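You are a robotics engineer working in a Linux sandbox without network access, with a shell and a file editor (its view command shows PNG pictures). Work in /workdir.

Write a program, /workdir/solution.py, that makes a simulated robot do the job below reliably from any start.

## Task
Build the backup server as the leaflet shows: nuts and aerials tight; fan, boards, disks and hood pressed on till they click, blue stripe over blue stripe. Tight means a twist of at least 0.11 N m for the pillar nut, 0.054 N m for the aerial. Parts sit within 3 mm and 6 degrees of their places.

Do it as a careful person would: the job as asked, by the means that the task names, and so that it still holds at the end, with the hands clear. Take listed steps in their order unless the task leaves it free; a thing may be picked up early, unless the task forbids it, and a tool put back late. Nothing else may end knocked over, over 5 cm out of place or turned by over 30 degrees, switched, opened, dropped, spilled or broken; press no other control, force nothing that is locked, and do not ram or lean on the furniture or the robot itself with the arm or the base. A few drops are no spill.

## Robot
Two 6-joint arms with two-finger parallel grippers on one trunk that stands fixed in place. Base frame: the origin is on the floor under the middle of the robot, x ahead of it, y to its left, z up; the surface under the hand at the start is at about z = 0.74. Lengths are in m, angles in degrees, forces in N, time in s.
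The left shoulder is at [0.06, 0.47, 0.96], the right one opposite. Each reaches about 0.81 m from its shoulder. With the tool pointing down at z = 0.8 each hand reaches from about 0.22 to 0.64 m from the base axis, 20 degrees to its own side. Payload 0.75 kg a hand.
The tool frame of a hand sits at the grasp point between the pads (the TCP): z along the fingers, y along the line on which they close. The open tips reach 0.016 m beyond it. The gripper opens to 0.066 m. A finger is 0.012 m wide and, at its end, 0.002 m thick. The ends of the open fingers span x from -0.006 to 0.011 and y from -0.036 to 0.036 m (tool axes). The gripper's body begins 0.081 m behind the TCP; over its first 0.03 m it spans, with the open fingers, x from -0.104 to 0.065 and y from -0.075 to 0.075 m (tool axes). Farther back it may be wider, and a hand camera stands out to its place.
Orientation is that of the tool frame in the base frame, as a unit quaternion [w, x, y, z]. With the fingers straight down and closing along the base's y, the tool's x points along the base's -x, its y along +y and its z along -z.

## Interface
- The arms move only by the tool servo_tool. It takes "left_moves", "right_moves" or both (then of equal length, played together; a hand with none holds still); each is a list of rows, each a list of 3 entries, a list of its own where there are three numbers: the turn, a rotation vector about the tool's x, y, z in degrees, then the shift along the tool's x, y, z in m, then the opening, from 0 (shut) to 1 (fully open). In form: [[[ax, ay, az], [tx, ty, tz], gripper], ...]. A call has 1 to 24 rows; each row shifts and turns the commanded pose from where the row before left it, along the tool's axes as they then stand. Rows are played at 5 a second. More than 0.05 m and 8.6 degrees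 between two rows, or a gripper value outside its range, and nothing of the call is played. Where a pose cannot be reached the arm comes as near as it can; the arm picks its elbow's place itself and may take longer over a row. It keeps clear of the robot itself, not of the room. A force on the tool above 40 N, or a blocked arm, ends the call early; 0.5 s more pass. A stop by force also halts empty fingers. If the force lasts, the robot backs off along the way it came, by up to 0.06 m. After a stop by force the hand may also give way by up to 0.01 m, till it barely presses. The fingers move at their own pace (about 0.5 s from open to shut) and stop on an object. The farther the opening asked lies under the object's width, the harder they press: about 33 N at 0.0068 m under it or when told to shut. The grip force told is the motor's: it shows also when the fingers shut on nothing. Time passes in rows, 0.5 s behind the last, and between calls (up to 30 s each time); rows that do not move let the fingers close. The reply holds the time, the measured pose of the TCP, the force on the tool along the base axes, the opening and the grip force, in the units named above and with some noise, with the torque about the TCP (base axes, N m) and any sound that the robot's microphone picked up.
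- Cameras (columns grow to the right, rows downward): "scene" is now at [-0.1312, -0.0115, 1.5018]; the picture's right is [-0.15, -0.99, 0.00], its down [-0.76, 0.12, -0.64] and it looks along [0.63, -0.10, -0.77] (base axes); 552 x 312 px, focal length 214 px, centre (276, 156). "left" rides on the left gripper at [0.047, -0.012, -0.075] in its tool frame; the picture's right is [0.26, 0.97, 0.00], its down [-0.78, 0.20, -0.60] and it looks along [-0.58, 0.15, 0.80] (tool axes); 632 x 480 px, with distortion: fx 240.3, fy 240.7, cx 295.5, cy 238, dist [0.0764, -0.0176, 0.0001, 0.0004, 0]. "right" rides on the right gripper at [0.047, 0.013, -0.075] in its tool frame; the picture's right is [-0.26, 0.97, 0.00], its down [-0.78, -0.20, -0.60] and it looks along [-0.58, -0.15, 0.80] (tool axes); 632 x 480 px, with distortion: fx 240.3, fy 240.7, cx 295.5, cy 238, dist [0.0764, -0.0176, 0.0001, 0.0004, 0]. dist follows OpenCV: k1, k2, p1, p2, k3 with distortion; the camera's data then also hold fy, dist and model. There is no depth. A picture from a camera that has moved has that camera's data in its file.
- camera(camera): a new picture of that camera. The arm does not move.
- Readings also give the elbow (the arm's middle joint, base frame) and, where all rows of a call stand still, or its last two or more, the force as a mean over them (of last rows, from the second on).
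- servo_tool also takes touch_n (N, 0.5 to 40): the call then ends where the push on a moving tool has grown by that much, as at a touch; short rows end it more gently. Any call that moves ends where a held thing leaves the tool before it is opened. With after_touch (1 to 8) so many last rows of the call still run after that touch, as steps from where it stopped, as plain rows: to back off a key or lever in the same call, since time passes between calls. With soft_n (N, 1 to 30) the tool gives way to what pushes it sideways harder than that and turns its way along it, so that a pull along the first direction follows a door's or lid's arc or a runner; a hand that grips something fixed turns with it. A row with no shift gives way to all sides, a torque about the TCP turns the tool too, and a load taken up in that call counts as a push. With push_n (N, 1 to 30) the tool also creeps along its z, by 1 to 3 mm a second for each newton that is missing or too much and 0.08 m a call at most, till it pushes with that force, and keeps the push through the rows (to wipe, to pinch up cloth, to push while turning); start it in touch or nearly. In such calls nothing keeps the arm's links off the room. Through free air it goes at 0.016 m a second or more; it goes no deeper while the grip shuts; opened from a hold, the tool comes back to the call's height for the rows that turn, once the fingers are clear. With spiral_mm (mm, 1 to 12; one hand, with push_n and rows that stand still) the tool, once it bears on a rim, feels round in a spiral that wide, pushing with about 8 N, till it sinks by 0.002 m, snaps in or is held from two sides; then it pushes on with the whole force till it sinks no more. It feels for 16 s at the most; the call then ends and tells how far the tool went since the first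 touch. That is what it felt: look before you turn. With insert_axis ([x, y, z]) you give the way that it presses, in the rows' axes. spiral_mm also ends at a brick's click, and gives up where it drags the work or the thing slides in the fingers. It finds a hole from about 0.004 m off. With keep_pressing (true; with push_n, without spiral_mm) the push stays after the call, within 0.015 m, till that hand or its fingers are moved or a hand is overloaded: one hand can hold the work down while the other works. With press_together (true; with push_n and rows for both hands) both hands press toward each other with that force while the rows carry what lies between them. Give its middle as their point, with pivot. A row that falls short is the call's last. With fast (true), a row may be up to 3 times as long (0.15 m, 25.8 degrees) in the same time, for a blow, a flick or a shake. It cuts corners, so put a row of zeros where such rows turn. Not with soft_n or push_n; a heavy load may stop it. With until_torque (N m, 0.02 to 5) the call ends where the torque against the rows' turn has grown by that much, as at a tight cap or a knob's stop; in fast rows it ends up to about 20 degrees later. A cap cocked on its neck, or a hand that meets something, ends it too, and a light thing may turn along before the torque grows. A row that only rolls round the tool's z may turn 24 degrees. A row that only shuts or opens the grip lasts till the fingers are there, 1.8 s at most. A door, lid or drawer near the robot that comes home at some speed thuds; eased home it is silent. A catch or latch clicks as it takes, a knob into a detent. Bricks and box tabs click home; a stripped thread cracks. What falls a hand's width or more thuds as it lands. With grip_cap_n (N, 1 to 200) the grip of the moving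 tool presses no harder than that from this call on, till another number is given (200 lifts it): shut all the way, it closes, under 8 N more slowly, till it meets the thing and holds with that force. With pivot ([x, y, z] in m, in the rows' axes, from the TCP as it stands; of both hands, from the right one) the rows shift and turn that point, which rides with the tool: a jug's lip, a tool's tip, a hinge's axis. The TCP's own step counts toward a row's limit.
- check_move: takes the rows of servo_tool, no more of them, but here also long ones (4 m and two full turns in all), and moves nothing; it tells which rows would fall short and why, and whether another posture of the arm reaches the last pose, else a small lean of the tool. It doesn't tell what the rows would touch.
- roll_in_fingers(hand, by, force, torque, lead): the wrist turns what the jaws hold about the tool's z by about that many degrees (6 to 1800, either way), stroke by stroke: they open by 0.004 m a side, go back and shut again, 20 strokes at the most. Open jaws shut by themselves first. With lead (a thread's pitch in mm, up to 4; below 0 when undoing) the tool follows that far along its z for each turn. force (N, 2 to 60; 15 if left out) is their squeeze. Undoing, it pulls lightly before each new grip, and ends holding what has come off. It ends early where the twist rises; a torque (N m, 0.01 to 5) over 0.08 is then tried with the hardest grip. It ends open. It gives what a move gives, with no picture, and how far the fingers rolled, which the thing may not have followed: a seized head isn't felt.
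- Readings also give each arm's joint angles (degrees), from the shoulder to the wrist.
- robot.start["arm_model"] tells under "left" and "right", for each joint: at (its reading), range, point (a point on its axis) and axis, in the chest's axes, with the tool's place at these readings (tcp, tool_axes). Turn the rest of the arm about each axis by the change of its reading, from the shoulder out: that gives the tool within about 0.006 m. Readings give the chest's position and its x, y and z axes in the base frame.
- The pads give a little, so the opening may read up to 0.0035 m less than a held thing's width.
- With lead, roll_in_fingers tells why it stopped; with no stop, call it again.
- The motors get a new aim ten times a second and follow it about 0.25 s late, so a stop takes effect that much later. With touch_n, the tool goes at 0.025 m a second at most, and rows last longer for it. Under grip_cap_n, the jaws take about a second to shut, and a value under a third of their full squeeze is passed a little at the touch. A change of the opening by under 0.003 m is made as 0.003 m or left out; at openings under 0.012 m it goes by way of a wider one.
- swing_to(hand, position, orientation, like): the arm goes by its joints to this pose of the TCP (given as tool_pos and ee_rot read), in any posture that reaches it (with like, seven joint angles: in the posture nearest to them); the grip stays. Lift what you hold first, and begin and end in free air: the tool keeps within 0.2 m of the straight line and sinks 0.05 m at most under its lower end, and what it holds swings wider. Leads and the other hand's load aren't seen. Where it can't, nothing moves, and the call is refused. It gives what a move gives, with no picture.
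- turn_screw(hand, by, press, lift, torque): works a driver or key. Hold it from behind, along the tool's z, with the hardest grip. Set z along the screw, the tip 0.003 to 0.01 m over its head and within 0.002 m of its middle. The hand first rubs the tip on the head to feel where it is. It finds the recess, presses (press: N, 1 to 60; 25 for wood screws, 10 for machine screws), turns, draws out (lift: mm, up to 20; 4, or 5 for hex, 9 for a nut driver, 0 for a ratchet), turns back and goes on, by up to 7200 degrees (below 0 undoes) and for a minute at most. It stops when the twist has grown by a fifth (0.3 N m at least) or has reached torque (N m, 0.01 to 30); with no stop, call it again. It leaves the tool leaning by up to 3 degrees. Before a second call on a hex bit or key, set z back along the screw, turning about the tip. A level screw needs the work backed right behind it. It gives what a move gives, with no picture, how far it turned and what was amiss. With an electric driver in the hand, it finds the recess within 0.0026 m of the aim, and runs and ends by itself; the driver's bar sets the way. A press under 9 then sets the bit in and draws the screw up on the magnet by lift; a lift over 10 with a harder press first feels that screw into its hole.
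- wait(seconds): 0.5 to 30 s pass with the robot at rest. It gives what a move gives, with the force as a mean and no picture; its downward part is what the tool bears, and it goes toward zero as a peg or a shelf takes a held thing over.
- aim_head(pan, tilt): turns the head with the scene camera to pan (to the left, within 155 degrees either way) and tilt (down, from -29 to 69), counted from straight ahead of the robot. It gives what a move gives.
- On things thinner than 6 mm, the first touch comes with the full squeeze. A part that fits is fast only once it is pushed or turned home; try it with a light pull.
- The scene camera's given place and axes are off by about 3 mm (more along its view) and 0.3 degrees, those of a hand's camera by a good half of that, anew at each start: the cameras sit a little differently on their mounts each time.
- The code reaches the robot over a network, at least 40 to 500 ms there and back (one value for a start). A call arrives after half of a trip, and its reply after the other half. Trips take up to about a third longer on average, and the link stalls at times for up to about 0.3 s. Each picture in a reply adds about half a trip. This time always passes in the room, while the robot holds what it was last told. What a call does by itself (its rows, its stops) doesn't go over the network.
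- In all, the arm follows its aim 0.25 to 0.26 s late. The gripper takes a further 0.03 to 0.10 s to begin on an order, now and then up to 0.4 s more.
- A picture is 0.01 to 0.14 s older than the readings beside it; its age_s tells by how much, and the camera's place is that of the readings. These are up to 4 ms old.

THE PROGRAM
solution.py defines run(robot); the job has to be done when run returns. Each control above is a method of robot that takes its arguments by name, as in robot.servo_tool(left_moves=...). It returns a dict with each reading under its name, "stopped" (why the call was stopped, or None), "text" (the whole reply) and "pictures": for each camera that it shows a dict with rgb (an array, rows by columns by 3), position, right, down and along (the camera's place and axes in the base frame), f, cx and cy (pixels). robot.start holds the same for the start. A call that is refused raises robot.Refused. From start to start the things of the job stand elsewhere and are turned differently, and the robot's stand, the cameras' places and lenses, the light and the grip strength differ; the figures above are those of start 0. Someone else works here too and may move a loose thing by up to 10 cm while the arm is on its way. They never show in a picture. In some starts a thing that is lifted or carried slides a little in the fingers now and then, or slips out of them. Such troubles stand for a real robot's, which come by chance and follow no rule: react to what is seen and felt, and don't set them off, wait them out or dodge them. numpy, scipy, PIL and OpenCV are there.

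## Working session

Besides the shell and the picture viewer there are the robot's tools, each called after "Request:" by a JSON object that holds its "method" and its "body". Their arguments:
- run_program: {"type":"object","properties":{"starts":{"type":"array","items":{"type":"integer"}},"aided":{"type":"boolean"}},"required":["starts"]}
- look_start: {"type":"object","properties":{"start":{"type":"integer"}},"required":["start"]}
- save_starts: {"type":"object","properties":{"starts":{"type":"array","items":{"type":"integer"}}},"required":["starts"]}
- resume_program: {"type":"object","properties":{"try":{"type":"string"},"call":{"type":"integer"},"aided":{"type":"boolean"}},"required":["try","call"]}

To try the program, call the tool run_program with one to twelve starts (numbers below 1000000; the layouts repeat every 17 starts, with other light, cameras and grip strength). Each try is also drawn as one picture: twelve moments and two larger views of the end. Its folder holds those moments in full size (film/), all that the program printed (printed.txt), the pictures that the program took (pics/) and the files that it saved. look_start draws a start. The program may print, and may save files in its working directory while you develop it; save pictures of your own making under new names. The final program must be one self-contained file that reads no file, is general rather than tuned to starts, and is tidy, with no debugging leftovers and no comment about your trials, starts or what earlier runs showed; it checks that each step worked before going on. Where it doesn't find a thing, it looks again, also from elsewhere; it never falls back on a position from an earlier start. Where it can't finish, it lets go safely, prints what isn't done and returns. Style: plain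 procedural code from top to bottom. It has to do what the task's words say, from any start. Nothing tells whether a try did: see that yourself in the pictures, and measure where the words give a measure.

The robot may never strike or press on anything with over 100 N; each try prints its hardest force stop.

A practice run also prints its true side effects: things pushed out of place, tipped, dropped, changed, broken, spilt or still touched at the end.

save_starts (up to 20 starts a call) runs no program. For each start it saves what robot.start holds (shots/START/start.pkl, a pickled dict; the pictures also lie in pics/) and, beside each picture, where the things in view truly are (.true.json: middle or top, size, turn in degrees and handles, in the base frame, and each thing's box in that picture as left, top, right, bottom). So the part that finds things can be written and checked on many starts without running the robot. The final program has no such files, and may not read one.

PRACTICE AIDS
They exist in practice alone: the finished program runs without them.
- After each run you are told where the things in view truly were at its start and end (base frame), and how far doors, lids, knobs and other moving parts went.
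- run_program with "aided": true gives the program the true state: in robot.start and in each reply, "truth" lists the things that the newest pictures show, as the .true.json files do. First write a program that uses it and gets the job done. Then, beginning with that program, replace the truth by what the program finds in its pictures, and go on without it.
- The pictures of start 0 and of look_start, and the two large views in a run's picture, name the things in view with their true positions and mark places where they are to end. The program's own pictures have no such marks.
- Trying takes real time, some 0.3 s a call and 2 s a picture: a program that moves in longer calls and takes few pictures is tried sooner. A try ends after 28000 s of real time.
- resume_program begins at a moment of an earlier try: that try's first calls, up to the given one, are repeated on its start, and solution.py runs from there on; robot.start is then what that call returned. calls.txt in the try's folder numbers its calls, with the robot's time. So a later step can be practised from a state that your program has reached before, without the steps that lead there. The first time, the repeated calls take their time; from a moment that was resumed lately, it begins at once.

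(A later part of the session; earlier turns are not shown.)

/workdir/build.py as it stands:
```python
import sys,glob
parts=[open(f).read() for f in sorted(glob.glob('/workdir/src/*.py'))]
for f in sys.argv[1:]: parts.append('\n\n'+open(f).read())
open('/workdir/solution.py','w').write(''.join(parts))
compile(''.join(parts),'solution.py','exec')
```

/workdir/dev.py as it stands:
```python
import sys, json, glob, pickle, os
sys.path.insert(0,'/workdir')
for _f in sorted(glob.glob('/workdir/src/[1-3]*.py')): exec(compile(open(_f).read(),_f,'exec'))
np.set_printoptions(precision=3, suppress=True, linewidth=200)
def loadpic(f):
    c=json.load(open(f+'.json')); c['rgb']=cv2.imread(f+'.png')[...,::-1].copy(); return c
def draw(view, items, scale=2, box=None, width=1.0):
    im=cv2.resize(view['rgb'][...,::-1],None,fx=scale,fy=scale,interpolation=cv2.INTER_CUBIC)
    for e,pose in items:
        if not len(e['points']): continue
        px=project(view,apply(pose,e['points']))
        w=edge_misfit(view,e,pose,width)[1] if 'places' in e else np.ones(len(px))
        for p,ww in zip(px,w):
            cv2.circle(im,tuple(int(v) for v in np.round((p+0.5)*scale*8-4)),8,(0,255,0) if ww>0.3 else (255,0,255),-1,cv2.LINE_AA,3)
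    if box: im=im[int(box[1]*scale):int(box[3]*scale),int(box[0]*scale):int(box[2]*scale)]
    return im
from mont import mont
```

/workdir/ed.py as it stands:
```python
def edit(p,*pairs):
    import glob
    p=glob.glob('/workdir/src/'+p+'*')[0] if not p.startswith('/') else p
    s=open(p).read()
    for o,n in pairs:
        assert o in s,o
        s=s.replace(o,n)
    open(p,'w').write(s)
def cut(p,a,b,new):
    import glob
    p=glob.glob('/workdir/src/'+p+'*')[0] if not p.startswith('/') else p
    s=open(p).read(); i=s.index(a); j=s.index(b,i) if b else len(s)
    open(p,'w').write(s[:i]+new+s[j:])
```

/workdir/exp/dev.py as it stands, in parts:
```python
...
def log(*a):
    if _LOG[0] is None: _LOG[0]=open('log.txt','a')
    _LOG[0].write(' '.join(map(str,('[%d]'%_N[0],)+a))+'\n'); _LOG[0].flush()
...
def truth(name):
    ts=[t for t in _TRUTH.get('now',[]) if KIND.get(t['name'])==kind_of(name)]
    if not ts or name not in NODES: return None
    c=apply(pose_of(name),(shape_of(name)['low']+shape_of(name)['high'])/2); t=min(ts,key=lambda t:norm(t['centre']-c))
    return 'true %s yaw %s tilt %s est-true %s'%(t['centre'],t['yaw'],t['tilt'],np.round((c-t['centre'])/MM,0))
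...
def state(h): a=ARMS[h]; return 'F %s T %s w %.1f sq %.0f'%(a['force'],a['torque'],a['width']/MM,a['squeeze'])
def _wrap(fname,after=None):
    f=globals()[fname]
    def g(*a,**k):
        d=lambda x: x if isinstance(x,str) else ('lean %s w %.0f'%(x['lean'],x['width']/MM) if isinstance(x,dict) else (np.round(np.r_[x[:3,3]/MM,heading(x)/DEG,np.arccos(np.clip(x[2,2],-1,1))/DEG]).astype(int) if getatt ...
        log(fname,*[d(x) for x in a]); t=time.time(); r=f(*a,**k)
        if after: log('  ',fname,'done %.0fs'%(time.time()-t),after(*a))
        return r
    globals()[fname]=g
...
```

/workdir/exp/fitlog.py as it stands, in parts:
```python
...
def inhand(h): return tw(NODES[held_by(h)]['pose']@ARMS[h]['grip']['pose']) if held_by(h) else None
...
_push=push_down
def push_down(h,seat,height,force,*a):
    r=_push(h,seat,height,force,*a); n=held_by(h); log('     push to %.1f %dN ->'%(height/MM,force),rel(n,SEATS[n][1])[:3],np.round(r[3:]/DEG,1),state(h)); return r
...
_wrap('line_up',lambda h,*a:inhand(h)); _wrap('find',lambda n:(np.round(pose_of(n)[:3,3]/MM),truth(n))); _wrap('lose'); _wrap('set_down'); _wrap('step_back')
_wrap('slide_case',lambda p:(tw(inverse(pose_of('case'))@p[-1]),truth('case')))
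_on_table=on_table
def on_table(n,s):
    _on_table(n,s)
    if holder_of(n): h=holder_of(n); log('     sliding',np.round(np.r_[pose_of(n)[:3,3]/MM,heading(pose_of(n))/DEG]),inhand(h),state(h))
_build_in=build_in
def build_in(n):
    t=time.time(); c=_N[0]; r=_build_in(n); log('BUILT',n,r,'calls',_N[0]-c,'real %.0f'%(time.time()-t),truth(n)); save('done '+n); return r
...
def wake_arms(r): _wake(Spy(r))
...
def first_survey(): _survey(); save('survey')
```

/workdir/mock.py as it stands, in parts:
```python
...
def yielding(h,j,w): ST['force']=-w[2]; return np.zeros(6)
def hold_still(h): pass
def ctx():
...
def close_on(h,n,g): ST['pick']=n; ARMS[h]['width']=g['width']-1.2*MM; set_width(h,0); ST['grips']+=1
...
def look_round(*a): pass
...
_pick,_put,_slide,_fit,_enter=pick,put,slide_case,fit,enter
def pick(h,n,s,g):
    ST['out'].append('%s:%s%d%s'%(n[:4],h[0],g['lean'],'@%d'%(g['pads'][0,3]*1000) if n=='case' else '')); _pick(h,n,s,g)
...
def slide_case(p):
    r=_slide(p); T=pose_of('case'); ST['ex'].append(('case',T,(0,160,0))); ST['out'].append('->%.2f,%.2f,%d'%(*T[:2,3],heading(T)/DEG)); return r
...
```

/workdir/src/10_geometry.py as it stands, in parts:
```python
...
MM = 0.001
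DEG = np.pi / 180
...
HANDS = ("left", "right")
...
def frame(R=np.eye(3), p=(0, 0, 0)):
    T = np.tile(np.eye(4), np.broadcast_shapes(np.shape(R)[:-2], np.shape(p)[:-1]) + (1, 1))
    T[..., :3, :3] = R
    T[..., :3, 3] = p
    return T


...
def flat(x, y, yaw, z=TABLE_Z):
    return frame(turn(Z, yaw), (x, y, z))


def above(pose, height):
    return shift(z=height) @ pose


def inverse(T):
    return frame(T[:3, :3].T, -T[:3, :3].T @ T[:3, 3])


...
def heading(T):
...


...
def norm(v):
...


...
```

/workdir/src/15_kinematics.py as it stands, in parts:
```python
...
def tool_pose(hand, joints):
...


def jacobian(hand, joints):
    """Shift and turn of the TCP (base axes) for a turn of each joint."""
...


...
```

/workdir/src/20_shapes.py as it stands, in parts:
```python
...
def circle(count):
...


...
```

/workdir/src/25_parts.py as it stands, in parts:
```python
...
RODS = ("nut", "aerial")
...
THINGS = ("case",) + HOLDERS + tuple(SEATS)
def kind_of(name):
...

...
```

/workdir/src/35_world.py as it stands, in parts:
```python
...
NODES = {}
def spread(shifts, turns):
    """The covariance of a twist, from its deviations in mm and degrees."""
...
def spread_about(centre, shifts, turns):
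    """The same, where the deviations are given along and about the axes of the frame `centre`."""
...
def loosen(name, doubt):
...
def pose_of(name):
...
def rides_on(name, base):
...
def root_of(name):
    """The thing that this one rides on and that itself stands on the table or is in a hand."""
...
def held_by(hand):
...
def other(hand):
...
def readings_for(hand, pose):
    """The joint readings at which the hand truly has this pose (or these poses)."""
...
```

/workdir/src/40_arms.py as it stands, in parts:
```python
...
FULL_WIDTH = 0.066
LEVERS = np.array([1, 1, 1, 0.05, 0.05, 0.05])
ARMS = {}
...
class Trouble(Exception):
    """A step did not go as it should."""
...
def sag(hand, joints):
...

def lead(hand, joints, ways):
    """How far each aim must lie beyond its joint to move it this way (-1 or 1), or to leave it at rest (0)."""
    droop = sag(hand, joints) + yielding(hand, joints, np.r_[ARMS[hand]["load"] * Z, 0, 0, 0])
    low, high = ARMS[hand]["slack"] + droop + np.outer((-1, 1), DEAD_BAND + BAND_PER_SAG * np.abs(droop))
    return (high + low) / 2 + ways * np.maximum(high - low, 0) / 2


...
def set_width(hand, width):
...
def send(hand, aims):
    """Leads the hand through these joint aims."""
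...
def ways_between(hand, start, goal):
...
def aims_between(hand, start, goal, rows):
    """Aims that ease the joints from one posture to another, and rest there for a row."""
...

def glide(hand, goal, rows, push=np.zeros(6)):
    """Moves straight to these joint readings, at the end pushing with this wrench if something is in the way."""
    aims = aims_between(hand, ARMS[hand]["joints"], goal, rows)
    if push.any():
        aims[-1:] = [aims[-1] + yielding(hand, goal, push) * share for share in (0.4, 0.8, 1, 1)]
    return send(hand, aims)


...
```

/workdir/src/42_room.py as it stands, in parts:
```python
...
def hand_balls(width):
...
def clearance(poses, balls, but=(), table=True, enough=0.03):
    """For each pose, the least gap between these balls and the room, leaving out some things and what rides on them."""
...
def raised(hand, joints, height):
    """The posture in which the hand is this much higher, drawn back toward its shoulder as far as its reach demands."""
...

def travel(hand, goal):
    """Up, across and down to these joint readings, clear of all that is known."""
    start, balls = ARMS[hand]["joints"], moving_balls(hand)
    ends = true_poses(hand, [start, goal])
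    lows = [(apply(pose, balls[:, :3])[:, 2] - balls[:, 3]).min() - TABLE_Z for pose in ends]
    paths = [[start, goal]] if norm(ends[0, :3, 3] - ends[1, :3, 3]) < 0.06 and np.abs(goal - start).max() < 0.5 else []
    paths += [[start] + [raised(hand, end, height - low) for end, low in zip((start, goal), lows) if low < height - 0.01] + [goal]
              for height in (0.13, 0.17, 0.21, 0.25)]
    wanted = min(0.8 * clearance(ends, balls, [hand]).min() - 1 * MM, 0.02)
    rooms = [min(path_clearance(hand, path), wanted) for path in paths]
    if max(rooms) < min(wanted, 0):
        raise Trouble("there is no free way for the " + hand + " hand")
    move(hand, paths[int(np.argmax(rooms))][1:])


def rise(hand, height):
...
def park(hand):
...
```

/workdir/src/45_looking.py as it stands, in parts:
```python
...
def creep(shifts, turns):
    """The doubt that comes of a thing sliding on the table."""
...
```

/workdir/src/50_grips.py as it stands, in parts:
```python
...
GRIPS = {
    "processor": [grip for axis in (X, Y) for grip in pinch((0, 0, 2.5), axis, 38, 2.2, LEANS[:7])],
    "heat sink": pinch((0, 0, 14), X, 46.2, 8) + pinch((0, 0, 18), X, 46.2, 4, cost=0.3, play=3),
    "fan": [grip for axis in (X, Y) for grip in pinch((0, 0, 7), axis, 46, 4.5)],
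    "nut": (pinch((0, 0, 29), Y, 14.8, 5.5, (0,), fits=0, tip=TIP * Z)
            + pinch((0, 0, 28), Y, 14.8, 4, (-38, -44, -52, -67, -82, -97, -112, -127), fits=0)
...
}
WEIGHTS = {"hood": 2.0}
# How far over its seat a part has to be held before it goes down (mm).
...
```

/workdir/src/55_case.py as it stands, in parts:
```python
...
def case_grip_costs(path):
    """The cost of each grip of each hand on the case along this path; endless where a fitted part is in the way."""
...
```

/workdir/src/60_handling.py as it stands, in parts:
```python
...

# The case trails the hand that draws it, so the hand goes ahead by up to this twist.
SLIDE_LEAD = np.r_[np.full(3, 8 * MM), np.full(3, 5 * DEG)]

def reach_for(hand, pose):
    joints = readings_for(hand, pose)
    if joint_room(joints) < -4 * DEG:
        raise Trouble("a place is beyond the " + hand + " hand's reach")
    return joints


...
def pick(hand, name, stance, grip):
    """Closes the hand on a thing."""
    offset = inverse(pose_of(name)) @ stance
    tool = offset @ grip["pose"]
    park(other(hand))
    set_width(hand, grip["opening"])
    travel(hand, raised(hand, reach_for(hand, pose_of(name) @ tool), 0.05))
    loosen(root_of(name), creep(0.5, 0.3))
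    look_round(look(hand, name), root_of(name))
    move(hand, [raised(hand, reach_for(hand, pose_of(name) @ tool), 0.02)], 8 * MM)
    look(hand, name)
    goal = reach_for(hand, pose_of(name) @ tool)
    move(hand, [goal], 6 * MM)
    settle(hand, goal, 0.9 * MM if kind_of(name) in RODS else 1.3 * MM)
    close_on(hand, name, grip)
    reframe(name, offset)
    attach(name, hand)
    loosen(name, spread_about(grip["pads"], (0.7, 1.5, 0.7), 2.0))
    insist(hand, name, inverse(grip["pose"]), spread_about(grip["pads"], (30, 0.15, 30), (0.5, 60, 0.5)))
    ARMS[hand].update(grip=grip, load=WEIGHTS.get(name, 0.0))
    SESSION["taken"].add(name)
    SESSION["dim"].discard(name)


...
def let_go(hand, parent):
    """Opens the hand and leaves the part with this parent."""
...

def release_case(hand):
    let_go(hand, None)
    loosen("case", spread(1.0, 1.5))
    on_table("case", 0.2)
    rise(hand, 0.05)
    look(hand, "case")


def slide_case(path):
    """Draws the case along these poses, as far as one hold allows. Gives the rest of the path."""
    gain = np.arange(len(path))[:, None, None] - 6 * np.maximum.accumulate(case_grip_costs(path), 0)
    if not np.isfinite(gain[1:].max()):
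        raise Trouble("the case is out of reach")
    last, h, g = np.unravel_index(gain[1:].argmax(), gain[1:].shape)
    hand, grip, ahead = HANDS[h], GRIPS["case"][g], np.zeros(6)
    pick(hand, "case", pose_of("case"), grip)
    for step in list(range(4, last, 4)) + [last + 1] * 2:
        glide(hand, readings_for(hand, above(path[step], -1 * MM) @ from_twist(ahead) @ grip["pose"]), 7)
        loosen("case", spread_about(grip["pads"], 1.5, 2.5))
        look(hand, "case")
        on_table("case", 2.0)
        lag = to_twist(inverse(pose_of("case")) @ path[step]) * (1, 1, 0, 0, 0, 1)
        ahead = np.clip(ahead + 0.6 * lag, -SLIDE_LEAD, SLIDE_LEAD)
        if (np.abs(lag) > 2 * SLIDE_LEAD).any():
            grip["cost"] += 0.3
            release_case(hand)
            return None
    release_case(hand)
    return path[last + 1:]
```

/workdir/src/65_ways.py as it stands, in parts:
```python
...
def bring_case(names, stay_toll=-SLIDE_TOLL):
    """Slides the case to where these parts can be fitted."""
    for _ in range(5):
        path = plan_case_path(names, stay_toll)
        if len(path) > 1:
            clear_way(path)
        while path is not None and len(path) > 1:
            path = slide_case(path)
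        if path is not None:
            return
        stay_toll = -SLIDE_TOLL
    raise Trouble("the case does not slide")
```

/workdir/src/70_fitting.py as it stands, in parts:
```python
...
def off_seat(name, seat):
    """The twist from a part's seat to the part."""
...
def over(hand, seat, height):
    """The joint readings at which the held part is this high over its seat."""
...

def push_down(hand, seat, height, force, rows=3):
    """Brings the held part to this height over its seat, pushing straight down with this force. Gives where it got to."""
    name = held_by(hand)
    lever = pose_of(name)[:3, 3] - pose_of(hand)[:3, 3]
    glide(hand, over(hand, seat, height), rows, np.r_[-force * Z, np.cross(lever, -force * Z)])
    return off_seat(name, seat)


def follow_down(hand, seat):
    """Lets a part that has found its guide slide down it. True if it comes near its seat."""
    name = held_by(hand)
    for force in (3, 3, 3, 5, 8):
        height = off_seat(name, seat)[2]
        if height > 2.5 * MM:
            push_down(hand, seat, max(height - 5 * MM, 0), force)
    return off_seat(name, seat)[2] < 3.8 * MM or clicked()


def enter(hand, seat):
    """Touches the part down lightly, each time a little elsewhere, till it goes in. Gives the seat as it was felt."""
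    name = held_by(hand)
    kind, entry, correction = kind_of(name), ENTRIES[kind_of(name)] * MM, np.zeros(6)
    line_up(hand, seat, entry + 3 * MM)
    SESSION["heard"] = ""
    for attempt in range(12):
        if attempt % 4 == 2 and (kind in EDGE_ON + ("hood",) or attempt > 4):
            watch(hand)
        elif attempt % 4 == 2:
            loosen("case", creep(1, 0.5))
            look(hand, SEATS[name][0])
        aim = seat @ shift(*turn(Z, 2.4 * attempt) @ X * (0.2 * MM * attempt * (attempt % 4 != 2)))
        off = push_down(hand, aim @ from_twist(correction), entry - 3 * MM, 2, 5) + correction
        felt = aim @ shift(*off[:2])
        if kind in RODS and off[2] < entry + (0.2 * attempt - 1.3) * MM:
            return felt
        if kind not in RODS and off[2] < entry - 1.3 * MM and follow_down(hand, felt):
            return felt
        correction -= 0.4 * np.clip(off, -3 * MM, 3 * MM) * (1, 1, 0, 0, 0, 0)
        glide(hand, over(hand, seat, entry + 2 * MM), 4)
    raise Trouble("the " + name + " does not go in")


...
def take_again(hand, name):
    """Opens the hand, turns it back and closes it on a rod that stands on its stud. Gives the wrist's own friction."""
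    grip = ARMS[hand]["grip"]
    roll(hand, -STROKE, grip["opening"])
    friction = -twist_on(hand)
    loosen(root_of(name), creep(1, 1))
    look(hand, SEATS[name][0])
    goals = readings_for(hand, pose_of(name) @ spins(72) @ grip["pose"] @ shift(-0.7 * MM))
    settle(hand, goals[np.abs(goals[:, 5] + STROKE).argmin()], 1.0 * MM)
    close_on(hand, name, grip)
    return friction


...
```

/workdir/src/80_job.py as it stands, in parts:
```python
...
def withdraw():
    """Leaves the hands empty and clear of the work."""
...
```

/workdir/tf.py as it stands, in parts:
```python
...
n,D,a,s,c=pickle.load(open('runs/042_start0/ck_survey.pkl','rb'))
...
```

```bash
cd /workdir; cat > /tmp/e2.py <<'EOF'
from ed import *
edit('40_',('''    droop = sag(hand, joints) + yielding(hand, joints, np.r_[ARMS[hand]["load"] * Z, 0, 0, 0])
''','''    droop = sag(hand, joints) + yielding(hand, joints, on_part(hand, joints, ARMS[hand]["load"] * Z))
'''),('''def lead(hand''','''def on_part(hand, joints, force):
    """The wrench at the TCP that puts this force on the middle of the held part."""
    held = held_by(hand)
    lever = tool_pose(hand, joints)[:3, :3] @ NODES[held]["pose"][:3, 3] if held else np.zeros(3)
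    return np.r_[force, np.cross(lever, force)]


def lead(hand'''))
cut('40_','def glide','def hold_still','''def glide(hand, goal, rows, push=0.0):
    """Moves straight to these joint readings, at the end pushing down with this force if something is in the way."""
    aims = aims_between(hand, ARMS[hand]["joints"], goal, rows)
    if push:
        aims[-1:] = [aims[-1] + yielding(hand, goal, on_part(hand, goal, -push * Z)) * share for share in (0.4, 0.8, 1, 1)]
    return send(hand, aims)


def relax(hand):
    glide(hand, ARMS[hand]["joints"], 1)


def move(hand, stops, pace=0.03, free=True):
    """Moves by way of these joint readings, with this many metres to a row. In free air it learns the dead bands."""
    aims = []
    for start, goal in zip([ARMS[hand]["joints"]] + stops, stops):
        way = max(norm(jacobian(hand, (start + goal) / 2)[:3] @ (goal - start)), np.abs(goal - start).max() * 0.3)
        aims += aims_between(hand, start, goal, 2 + int(way / pace))
    if send(hand, aims):
        raise Trouble("the " + hand + " hand met something")
    if free:
        ways, short = ways_between(hand, start, goal), np.clip(goal - ARMS[hand]["joints"], -0.6 * DEG, 0.6 * DEG)
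        ARMS[hand]["slack"] += np.where([ways < 0, ways > 0], 0.5 * short, 0)


def settle(hand, goal, tolerance=0.8 * MM, free=True):
    """Brings the joint readings to the goal."""
    for _ in range(4):
        if norm(jacobian(hand, goal) @ (goal - ARMS[hand]["joints"]) * LEVERS) > tolerance:
            move(hand, [goal], 6 * MM, free)


''')
edit('42_',('''def travel(hand, goal):
    """Up, across and down to these joint readings, clear of all that is known."""''','''def travel(hand, goal):
    """Up, across and down to these joint readings, clear of all that is known; a load is carried no higher than needed."""'''),
('''for height in (0.13, 0.17, 0.21, 0.25)]''','''for height in ((0.06, 0.09) if held_by(hand) else ()) + (0.13, 0.17, 0.21, 0.25)]'''))
cut('70_','def push_down','def follow_down','''def push_down(hand, seat, height, force, rows=3):
    """Brings the held part to this height over its seat, pushing straight down with this force. Gives where it got to."""
    glide(hand, over(hand, seat, height), rows, force)
    return off_seat(held_by(hand), seat)


''')
cut('60_','# The case trails','def reach_for','''CARRYING_HEIGHT = 9 * MM


''')
cut('60_','def pick','    close_on(hand, name, grip)','''def roomy_opening(name, tool, grip):
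    """The opening that keeps the fingers farthest from both the thing and its neighbours."""
    if name == "case" or abs(tool[2, 1]) > 0.05:
        return grip["opening"]
    widths = np.minimum(grip["opening"] + np.arange(0, 11, 2) * MM, FULL_WIDTH)
    return max(widths, key=lambda width: min(clearance(above(tool, 2 * MM), hand_balls(width), [name], table=False), (width - grip["width"]) / 2))


def height_to_clear(name, tool, width):
    """How far the hand must be over its grip to be clear of everything, should it stray sideways."""
    heights = np.arange(15, 46, 3) * MM
    strays = frame(p=heights[:, None, None] * Z + 6 * MM * circle(6))
    clear = clearance(strays @ tool, hand_balls(width), table=False).min(1) > 5 * MM
    return heights[clear.argmax() if clear.any() else -1]


def pick(hand, name, stance, grip):
    """Closes the hand on a thing."""
    offset = inverse(pose_of(name)) @ stance
    tool = offset @ grip["pose"]
    opening = roomy_opening(name, pose_of(name) @ tool, grip)
    height = height_to_clear(name, pose_of(name) @ tool, opening)
    park(other(hand))
    set_width(hand, opening)
    travel(hand, raised(hand, reach_for(hand, pose_of(name) @ tool), height + 0.025))
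    loosen(root_of(name), creep(0.5, 0.3))
    look_round(look(hand, name), root_of(name))
    move(hand, [raised(hand, reach_for(hand, pose_of(name) @ tool), height)], 8 * MM)
    look(hand, name)
    goal = reach_for(hand, pose_of(name) @ tool)
    settle(hand, raised(hand, goal, height), 2.5 * MM)
    move(hand, [goal], 6 * MM, free=False)
    if norm(jacobian(hand, goal)[:3] @ (goal - ARMS[hand]["joints"])) > 7 * MM:
        raise Trouble("the fingers do not get round the " + name)
    settle(hand, goal, 0.9 * MM if kind_of(name) in RODS else 1.3 * MM)
''')
edit('60_',('load=WEIGHTS.get(name, 0.0))','load=sum(WEIGHTS.get(kind_of(part), 0.0) for part in THINGS if rides_on(part, name)))'))
cut('60_','def release_case',None,'''def release_case(hand):
    """Sets the case down where it is."""
    pose = pose_of("case")
    ARMS[hand]["load"] = 0.0
    glide(hand, readings_for(hand, flat(pose[0, 3], pose[1, 3], heading(pose)) @ inverse(NODES["case"]["pose"])), 6)
    let_go(hand, None)
    loosen("case", spread(2.0, 1.5))
    on_table("case", 0.2)
    rise(hand, 0.05)
    look(hand, "case")


def carry_case(path):
    """Carries the case just over the table along these poses, as far as one hold allows. Gives the rest of the path."""
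    gain = np.arange(len(path))[:, None, None] - 6 * np.maximum.accumulate(case_grip_costs(path), 0)
    if not np.isfinite(gain[1:].max()):
        raise Trouble("the case is out of reach")
    last, h, g = np.unravel_index(gain[1:].argmax(), gain[1:].shape)
    hand, grip = HANDS[h], GRIPS["case"][g]
    pick(hand, "case", pose_of("case"), grip)
    for step in [0, 0] + list(range(6, last - 1, 6)) + [last + 1] * 2:
        goal = above(path[step], CARRYING_HEIGHT)
        move(hand, [readings_for(hand, goal @ inverse(NODES["case"]["pose"]))], 8 * MM, free=False)
        loosen("case", spread_about(grip["pads"], 1.0, 2.0))
        look(hand, "case")
        lag = goal[:3, 3] - pose_of("case")[:3, 3]
        ARMS[hand]["load"] = np.clip(ARMS[hand]["load"] + 0.3 * lag[2] / MM, 0, 12)
        if norm(lag) > 0.035:
            grip["cost"] += 0.3
            release_case(hand)
            return None
    release_case(hand)
    return path[last + 1:]
''')
edit('65_',('slide_case(path)','carry_case(path)'),('Slides the case','Carries the case'),('the case does not slide','the case does not come along'))
edit('50_',('WEIGHTS = {"hood": 2.0}','WEIGHTS = {"case": 4.5, "hood": 2.0, "heat sink": 0.5, "disk": 0.8}'))
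edit('/workdir/exp/fitlog.py',("_wrap('slide_case'","_wrap('carry_case'"))
cut('/workdir/exp/fitlog.py','_on_table=on_table','_build_in=','''_look=look
def look(h,*n):
    v=_look(h,*n); k=held_by(h)
    if k=='case': T=pose_of(k); log('     carrying',np.round(np.r_[T[:3,3]/MM,heading(T)/DEG,T[2,:2]/DEG],1),inhand(h),'load %.1f'%ARMS[h]['load'],state(h),truth(k))
    elif k: log('     held',k,inhand(h),truth(k))
    return v
_move=move; MOVES=[]
def move(h,stops,pace=0.03,free=True):
    import inspect
    q0=ARMS[h]['joints'].copy(); sl=ARMS[h]['slack'].copy(); _move(h,stops,pace,free); a=ARMS[h]
    e=jacobian(h,stops[-1])[:3]@(a['joints']-stops[-1])
    with open('moves.pkl','ab') as f: pickle.dump(dict(n=_N[0],hand=h,start=([q0]+stops)[-2],q0=q0,goal=stops[-1],aim=a['aim'].copy(),got=a['joints'].copy(),slack=sl,load=a['load'],wrench=on_part(h,stops[-1],a['load']*Z),held=held_by(h),free=free,pace=pace,by=inspect.stack()[1].function),f)
''')
edit('/workdir/mock.py',('slide_case','carry_case'))
EOF
PYTHONPATH=. python3 /tmp/e2.py; sed -n '/^def case_grip_costs/,$p' src/55_case.py
```

```text
def case_grip_costs(path):
    """The cost of each grip of each hand on the case along this path; endless where a fitted part is in the way."""
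    grips, closed = GRIPS["case"], in_place("hood")
    free = [(grip["pads"][2, 3] > 0.1) == closed
            and clearance(pose_of("case") @ grip["pose"], hand_balls(grip["opening"]), table=False) > -1.5 * MM for grip in grips]
    costs = grip_costs("case", path, free) + [np.sin(grip["lean"] * DEG) ** 2 for grip in grips]
    return costs + np.array([[np.inf if held_by(hand) else 0] for hand in HANDS])
```

```bash
cd /workdir; cat > exp/e_two.py <<'EOF'
def run(robot):
    wake_arms(robot); first_survey()
    for n in ('processor','heat sink'): build_in(n)
    withdraw()
EOF
cat > /tmp/e3.py <<'EOF'
from ed import *
edit('70_',('entry - 3 * MM, 2, 5)','entry - 3 * MM, 0, 5)'))
EOF
PYTHONPATH=. python3 /tmp/e3.py; python3 build.py exp/dev.py exp/fitlog.py exp/e_two.py; OMP_NUM_THREADS=1 timeout 500 python3 mock.py 1 2>&1 | tail -8
```

```text
1 heat:l0 v fan:l0 v case:r32@77 ->0.39,0.05,-112 proc:l-16 heat:l0 nut :r-38 v nut :l0 nut :r-82 v nut :r-44 v nut :l0 fan:l0 cards hood:r16 case:l0@0 ->0.39,0.03,147 aeri:r0 aeri:r0 OK | calls 702 rows 3979 est 1357s cpu 67
```

Request:
{"method": "run_program", "body": {"starts": [1,2,3,5], "aided": true}}

```text
start 1: the program ran to its end; ended at 585 s after 269 calls; force stops 1, the hardest at 40 N; side effects: none; picture: runs/043_start1/film.png
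truly, at the start (base frame, m): server case middle [0.557, -0.016, 0.757], turned -83.0 degrees; processor middle [0.338, -0.078, 0.764], turned -98.0 degrees; heat sink middle [0.387, 0.008, 0.753], turned -95.0 degrees; pillar nut middle [0.323, -0.147, 0.761], turned 60.0 degrees; pillar nut middle [0.353, -0.249, 0.747], turned -175.0 degrees; cooling fan middle [0.372, 0.125, 0.746], turned -19.0 degrees; memory module middle [0.462, 0.257, 0.769], turned -95.0 degrees; memory module middle [0.458, 0.213, 0.769], turned -95.0 degrees; wireless card middle [0.397, 0.241, 0.77], turned -95.0 degrees; hard disk middle [0.578, 0.247, 0.789], turned -95.0 degrees; hard disk middle [0.575, 0.203, 0.789], turned -95.0 degrees; server hood middle [0.524, -0.247, 0.792], turned 2.0 degrees; aerial middle [0.319, -0.214, 0.796], turned -98.0 degrees; aerial middle [0.312, -0.258, 0.796], turned -98.0 degrees; peg holder middle [0.326, -0.164, 0.751], turned -98.0 degrees; slotted holder middle [0.509, 0.231, 0.754], turned -95.0 degrees
truly, at the end (base frame, m): server case middle [0.359, 0.061, 0.757], turned 81.0 degrees; heat sink middle [0.354, 0.028, 0.775], turned -99.0 degrees; pillar nut middle [0.323, -0.147, 0.761], turned 60.0 degrees; pillar nut middle [0.353, -0.249, 0.747], turned -175.0 degrees; cooling fan middle [0.317, 0.234, 0.746], turned 180.0 degrees; memory module middle [0.462, 0.257, 0.769], turned -95.0 degrees; memory module middle [0.458, 0.213, 0.769], turned -95.0 degrees; wireless card middle [0.397, 0.241, 0.77], turned -95.0 degrees; hard disk middle [0.578, 0.247, 0.789], turned -95.0 degrees; hard disk middle [0.575, 0.203, 0.789], turned -95.0 degrees; server hood middle [0.524, -0.247, 0.792], turned 2.0 degrees; aerial middle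 [0.319, -0.214, 0.796], turned -98.0 degrees; aerial middle [0.312, -0.258, 0.796], turned -98.0 degrees; brown pizza box left front ear middle [0.378, 0.531, 0.741], turned to -0.0 degrees (shut 90.0, open 0.0); webcam middle [0.425, 0.375, 0.749], turned -6.0 degrees; brown pizza box left side middle [0.378, 0.638, 0.741], turned to -0.0 degrees (shut 90.0, open 0.0)
truly, parts that move: brown pizza box left front ear turns from 90 (shut) to 0 (open) degrees: -0 at the start, -0 to -0 on the way, -0 at the end; brown pizza box left side turns from 90 (shut) to 0 (open) degrees: -0 at the start, -0 to -0 on the way, -0 at the end; brown pizza box inner wall turns from 90 (shut) to 0 (open) degrees: -0 at the start, -0 to -0 on the way, -0 at the end; brown pizza box wall top turns from 90 (shut) to 0 (open) degrees: -0 at the start, -0 to -0 on the way, -0 at the end
[73] Setback with the processor: the fingers do not get round the case
[92] Setback with the processor: the right hand met something
[115] Setback with the processor: the case is not where it was
[151] Setback with the processor: the case is not where it was

start 2: the program ran to its end; ended at 1287 s after 705 calls; force stops 0; side effects: server case on the floor; picture: runs/043_start2/film.png
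truly, at the start (base frame, m): server case middle [0.599, 0.05, 0.757], turned 0.0 degrees; processor middle [0.357, -0.026, 0.764], turned -88.0 degrees; heat sink middle [0.442, 0.122, 0.753], turned -6.0 degrees; pillar nut middle [0.567, 0.16, 0.747], turned 75.0 degrees; pillar nut middle [0.338, 0.152, 0.747], turned -118.0 degrees; cooling fan middle [0.365, 0.057, 0.746], turned 8.0 degrees; memory module middle [0.487, 0.291, 0.769], turned -84.0 degrees; memory module middle [0.492, 0.247, 0.769], turned -84.0 degrees; wireless card middle [0.427, 0.263, 0.77], turned -84.0 degrees; hard disk middle [0.604, 0.302, 0.789], turned -84.0 degrees; hard disk middle [0.608, 0.258, 0.789], turned -84.0 degrees; server hood middle [0.569, -0.158, 0.792], turned -23.0 degrees; aerial middle [0.361, -0.163, 0.796], turned -88.0 degrees; aerial middle [0.363, -0.208, 0.796], turned -88.0 degrees; peg holder middle [0.36, -0.113, 0.751], turned -88.0 degrees; slotted holder middle [0.539, 0.274, 0.754], turned -84.0 degrees
truly, at the end (base frame, m): server case middle [0.191, 0.305, 0.017], turned 160.0 degrees; processor middle [0.357, -0.026, 0.764], turned -88.0 degrees; heat sink middle [0.377, 0.374, 0.753], turned 161.0 degrees; pillar nut middle [0.338, 0.152, 0.747], turned -118.0 degrees; cooling fan middle [0.369, 0.509, 0.746], turned -90.0 degrees; memory module middle [0.487, 0.291, 0.769], turned -85.0 degrees; memory module middle [0.492, 0.248, 0.769], turned -85.0 degrees; wireless card middle [0.427, 0.264, 0.77], turned -85.0 degrees; hard disk middle [0.604, 0.302, 0.789], turned -85.0 degrees; hard disk middle [0.608, 0.259, 0.789], turned -85.0 degrees; server hood middle [0.569, -0.158, 0.792], turned -23.0 degrees; aerial middle [0.361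, -0.163, 0.796], turned -88.0 degrees; aerial middle [0.363, -0.208, 0.796], turned -88.0 degrees; brown pizza box left front ear middle [0.428, 0.581, 0.741], turned to -0.0 degrees (shut 90.0, open 0.0); webcam middle [0.475, 0.425, 0.749], turned -6.0 degrees; brown pizza box inner wall middle [0.535, 0.524, 0.741], turned to -0.0 degrees (shut 90.0, open 0.0)
truly, parts that move: brown pizza box left front ear turns from 90 (shut) to 0 (open) degrees: -0 at the start, -0 to -0 on the way, -0 at the end; brown pizza box inner wall turns from 90 (shut) to 0 (open) degrees: -0 at the start, -0 to -0 on the way, -0 at the end; brown pizza box wall top turns from 90 (shut) to 0 (open) degrees: -0 at the start, -0 to -0 on the way, -0 at the end; brown pizza box left side turns from 90 (shut) to 0 (open) degrees: -0 at the start, -0 to -0 on the way, -0 at the end
[77] Setback with the processor: the nut 2 is not where it was
[138] Setback with the processor: the case is not where it was
[177] Setback with the processor: the case is not where it was
[179] Setback with the processor: the case is not where it was
[225] Setback with the processor: the case is not where it was
[257] Setback with the processor: the case is nowhere to be seen
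[289] Setback with the processor: the case is nowhere to be seen
[321] Setback with the processor: the case is nowhere to be seen
[353] Setback with the processor: the case is nowhere to be seen
[385] Setback with the processor: the case is nowhere to be seen
[417] Setback with the heat sink: the case is nowhere to be seen
[449] Setback with the heat sink: the case is nowhere to be seen
[481] Setback with the heat sink: the case is nowhere to be seen
[513] Setback with the heat sink: the case is nowhere to be seen
[545] Setback with the heat sink: the case is nowhere to be seen
[577] Setback with the heat sink: the case is nowhere to be seen
[609] Setback with the heat sink: the case is nowhere to be seen
[641] Setback with the heat sink: the case is nowhere to be seen
[673] Setback with the heat sink: the case is nowhere to be seen
[705] Setback with the heat sink: the case is nowhere to be seen

start 3: the program ran to its end; ended at 1414 s after 703 calls; force stops 0; side effects: server case on the floor; picture: runs/043_start3/film.png
truly, at the start (base frame, m): server case middle [0.547, 0.045, 0.757], turned -92.0 degrees; processor middle [0.318, -0.053, 0.764], turned -82.0 degrees; heat sink middle [0.342, 0.106, 0.753], turned -90.0 degrees; pillar nut middle [0.394, 0.161, 0.747], turned -158.0 degrees; pillar nut middle [0.382, -0.191, 0.747], turned 4.0 degrees; cooling fan middle [0.413, -0.054, 0.746], turned -97.0 degrees; memory module middle [0.431, 0.277, 0.769], turned -95.0 degrees; memory module middle [0.427, 0.233, 0.769], turned -95.0 degrees; wireless card middle [0.366, 0.261, 0.77], turned -95.0 degrees; hard disk middle [0.547, 0.266, 0.789], turned -95.0 degrees; hard disk middle [0.543, 0.223, 0.789], turned -95.0 degrees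; server hood middle [0.544, -0.185, 0.792], turned -5.0 degrees; aerial middle [0.338, -0.189, 0.796], turned -82.0 degrees; aerial middle [0.344, -0.234, 0.796], turned -82.0 degrees; peg holder middle [0.331, -0.14, 0.751], turned -82.0 degrees; slotted holder middle [0.478, 0.251, 0.754], turned -95.0 degrees
truly, at the end (base frame, m): processor middle [0.318, -0.053, 0.764], turned -82.0 degrees; heat sink middle [0.397, 0.43, 0.753], turned 67.0 degrees; pillar nut middle [0.394, 0.161, 0.747], turned -158.0 degrees; pillar nut middle [0.382, -0.191, 0.747], turned 4.0 degrees; cooling fan middle [0.601, 0.348, 0.746], turned 179.0 degrees; memory module middle [0.431, 0.277, 0.769], turned -95.0 degrees; memory module middle [0.427, 0.233, 0.769], turned -95.0 degrees; wireless card middle [0.366, 0.261, 0.77], turned -95.0 degrees; hard disk middle [0.547, 0.266, 0.789], turned -95.0 degrees; hard disk middle [0.543, 0.223, 0.789], turned -95.0 degrees; server hood middle [0.544, -0.185, 0.792], turned -5.0 degrees; aerial middle [0.338, -0.189, 0.796], turned -82.0 degrees; aerial middle [0.344, -0.234, 0.796], turned -82.0 degrees; brown pizza box left front ear middle [0.386, 0.582, 0.742], turned to 0.0 degrees (shut 90.0, open 0.0); brown pizza box inner wall middle [0.494, 0.528, 0.741], turned to 0.1 degrees (shut 90.0, open 0.0); brown pizza box wall top middle [0.493, 0.557, 0.741], turned to -0.0 degrees (shut 90.0, open 0.0)
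truly, parts that move: brown pizza box left front ear turns from 90 (shut) to 0 (open) degrees: -0 at the start, -0 to -0 on the way, 0 at the end; brown pizza box inner wall turns from 90 (shut) to 0 (open) degrees: -0 at the start, -0 to 0.1 on the way, 0.1 at the end; brown pizza box wall top turns from 90 (shut) to 0 (open) degrees: -0 at the start, -0 to -0 on the way, -0 at the end
[44] Setback with the processor: the fan is not where it was
[127] Setback with the processor: the case is not where it was
[159] Setback with the processor: the case is nowhere to be seen
[191] Setback with the processor: the case is nowhere to be seen
[223] Setback with the processor: the case is nowhere to be seen
[255] Setback with the processor: the case is nowhere to be seen
[287] Setback with the processor: the case is nowhere to be seen
[319] Setback with the processor: the case is nowhere to be seen
[351] Setback with the processor: the case is nowhere to be seen
[383] Setback with the processor: the case is nowhere to be seen
[415] Setback with the heat sink: the case is nowhere to be seen
[447] Setback with the heat sink: the case is nowhere to be seen
[479] Setback with the heat sink: the case is nowhere to be seen
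[511] Setback with the heat sink: the case is nowhere to be seen
[543] Setback with the heat sink: the case is nowhere to be seen
[575] Setback with the heat sink: the case is nowhere to be seen
[607] Setback with the heat sink: the case is nowhere to be seen
[639] Setback with the heat sink: the case is nowhere to be seen
[671] Setback with the heat sink: the case is nowhere to be seen
[703] Setback with the heat sink: the case is nowhere to be seen

start 5: the program ran to its end; ended at 678 s after 286 calls; force stops 0; side effects: none; picture: runs/043_start5/film.png
truly, at the start (base frame, m): server case middle [0.603, -0.029, 0.757], turned -95.0 degrees; processor middle [0.416, -0.109, 0.764], turned -96.0 degrees; heat sink middle [0.6, 0.295, 0.753], turned 91.0 degrees; pillar nut middle [0.335, -0.102, 0.747], turned 130.0 degrees; pillar nut middle [0.358, -0.289, 0.753], turned 172.0 degrees; cooling fan middle [0.406, 0.032, 0.746], turned -148.0 degrees; memory module middle [0.417, 0.21, 0.769], turned -90.0 degrees; memory module middle [0.417, 0.166, 0.769], turned -90.0 degrees; wireless card middle [0.354, 0.188, 0.77], turned -90.0 degrees; hard disk middle [0.534, 0.209, 0.789], turned -90.0 degrees; hard disk middle [0.534, 0.165, 0.789], turned -90.0 degrees; server hood middle [0.568, -0.236, 0.792], turned -7.0 degrees; aerial middle [0.402, -0.245, 0.796], turned -96.0 degrees; aerial middle [0.398, -0.29, 0.796], turned -96.0 degrees; peg holder middle [0.407, -0.195, 0.751], turned -96.0 degrees; slotted holder middle [0.467, 0.188, 0.754], turned -90.0 degrees
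truly, at the end (base frame, m): server case middle [0.416, 0.031, 0.757], turned 3.0 degrees; heat sink middle [0.384, 0.028, 0.775], turned 4.0 degrees; pillar nut middle [0.335, -0.102, 0.747], turned 130.0 degrees; pillar nut middle [0.358, -0.289, 0.753], turned 171.0 degrees; cooling fan middle [0.387, 0.305, 0.746], turned -180.0 degrees; memory module middle [0.417, 0.21, 0.769], turned -90.0 degrees; wireless card middle [0.354, 0.188, 0.77], turned -90.0 degrees; hard disk middle [0.534, 0.209, 0.789], turned -90.0 degrees; hard disk middle [0.534, 0.165, 0.789], turned -90.0 degrees; server hood middle [0.568, -0.236, 0.792], turned -7.0 degrees; aerial middle [0.402, -0.245, 0.796], turned -96.0 degrees; aerial middle [0.398, -0.29, 0.796], turned -96.0 degrees; brown pizza box left front ear middle [0.428, 0.531, 0.741], turned to -0.0 degrees (shut 90.0, open 0.0); webcam middle [0.475, 0.375, 0.749], turned -6.0 degrees; brown pizza box left side middle [0.428, 0.638, 0.741], turned to -0.0 degrees (shut 90.0, open 0.0); brown pizza box inner wall middle [0.535, 0.474, 0.741], turned to -0.0 degrees (shut 90.0, open 0.0)
truly, parts that move: brown pizza box left front ear turns from 90 (shut) to 0 (open) degrees: -0 at the start, -0 to -0 on the way, -0 at the end; brown pizza box left side turns from 90 (shut) to 0 (open) degrees: -0 at the start, -0 to -0 on the way, -0 at the end; brown pizza box inner wall turns from 90 (shut) to 0 (open) degrees: -0 at the start, -0 to -0 on the way, -0 at the end; brown pizza box wall top turns from 90 (shut) to 0 (open) degrees: -0 at the start, -0 to -0 on the way, -0 at the end
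[81] Setback with the processor: the case is not where it was
[189] Setback with the processor: the processor does not go in
```

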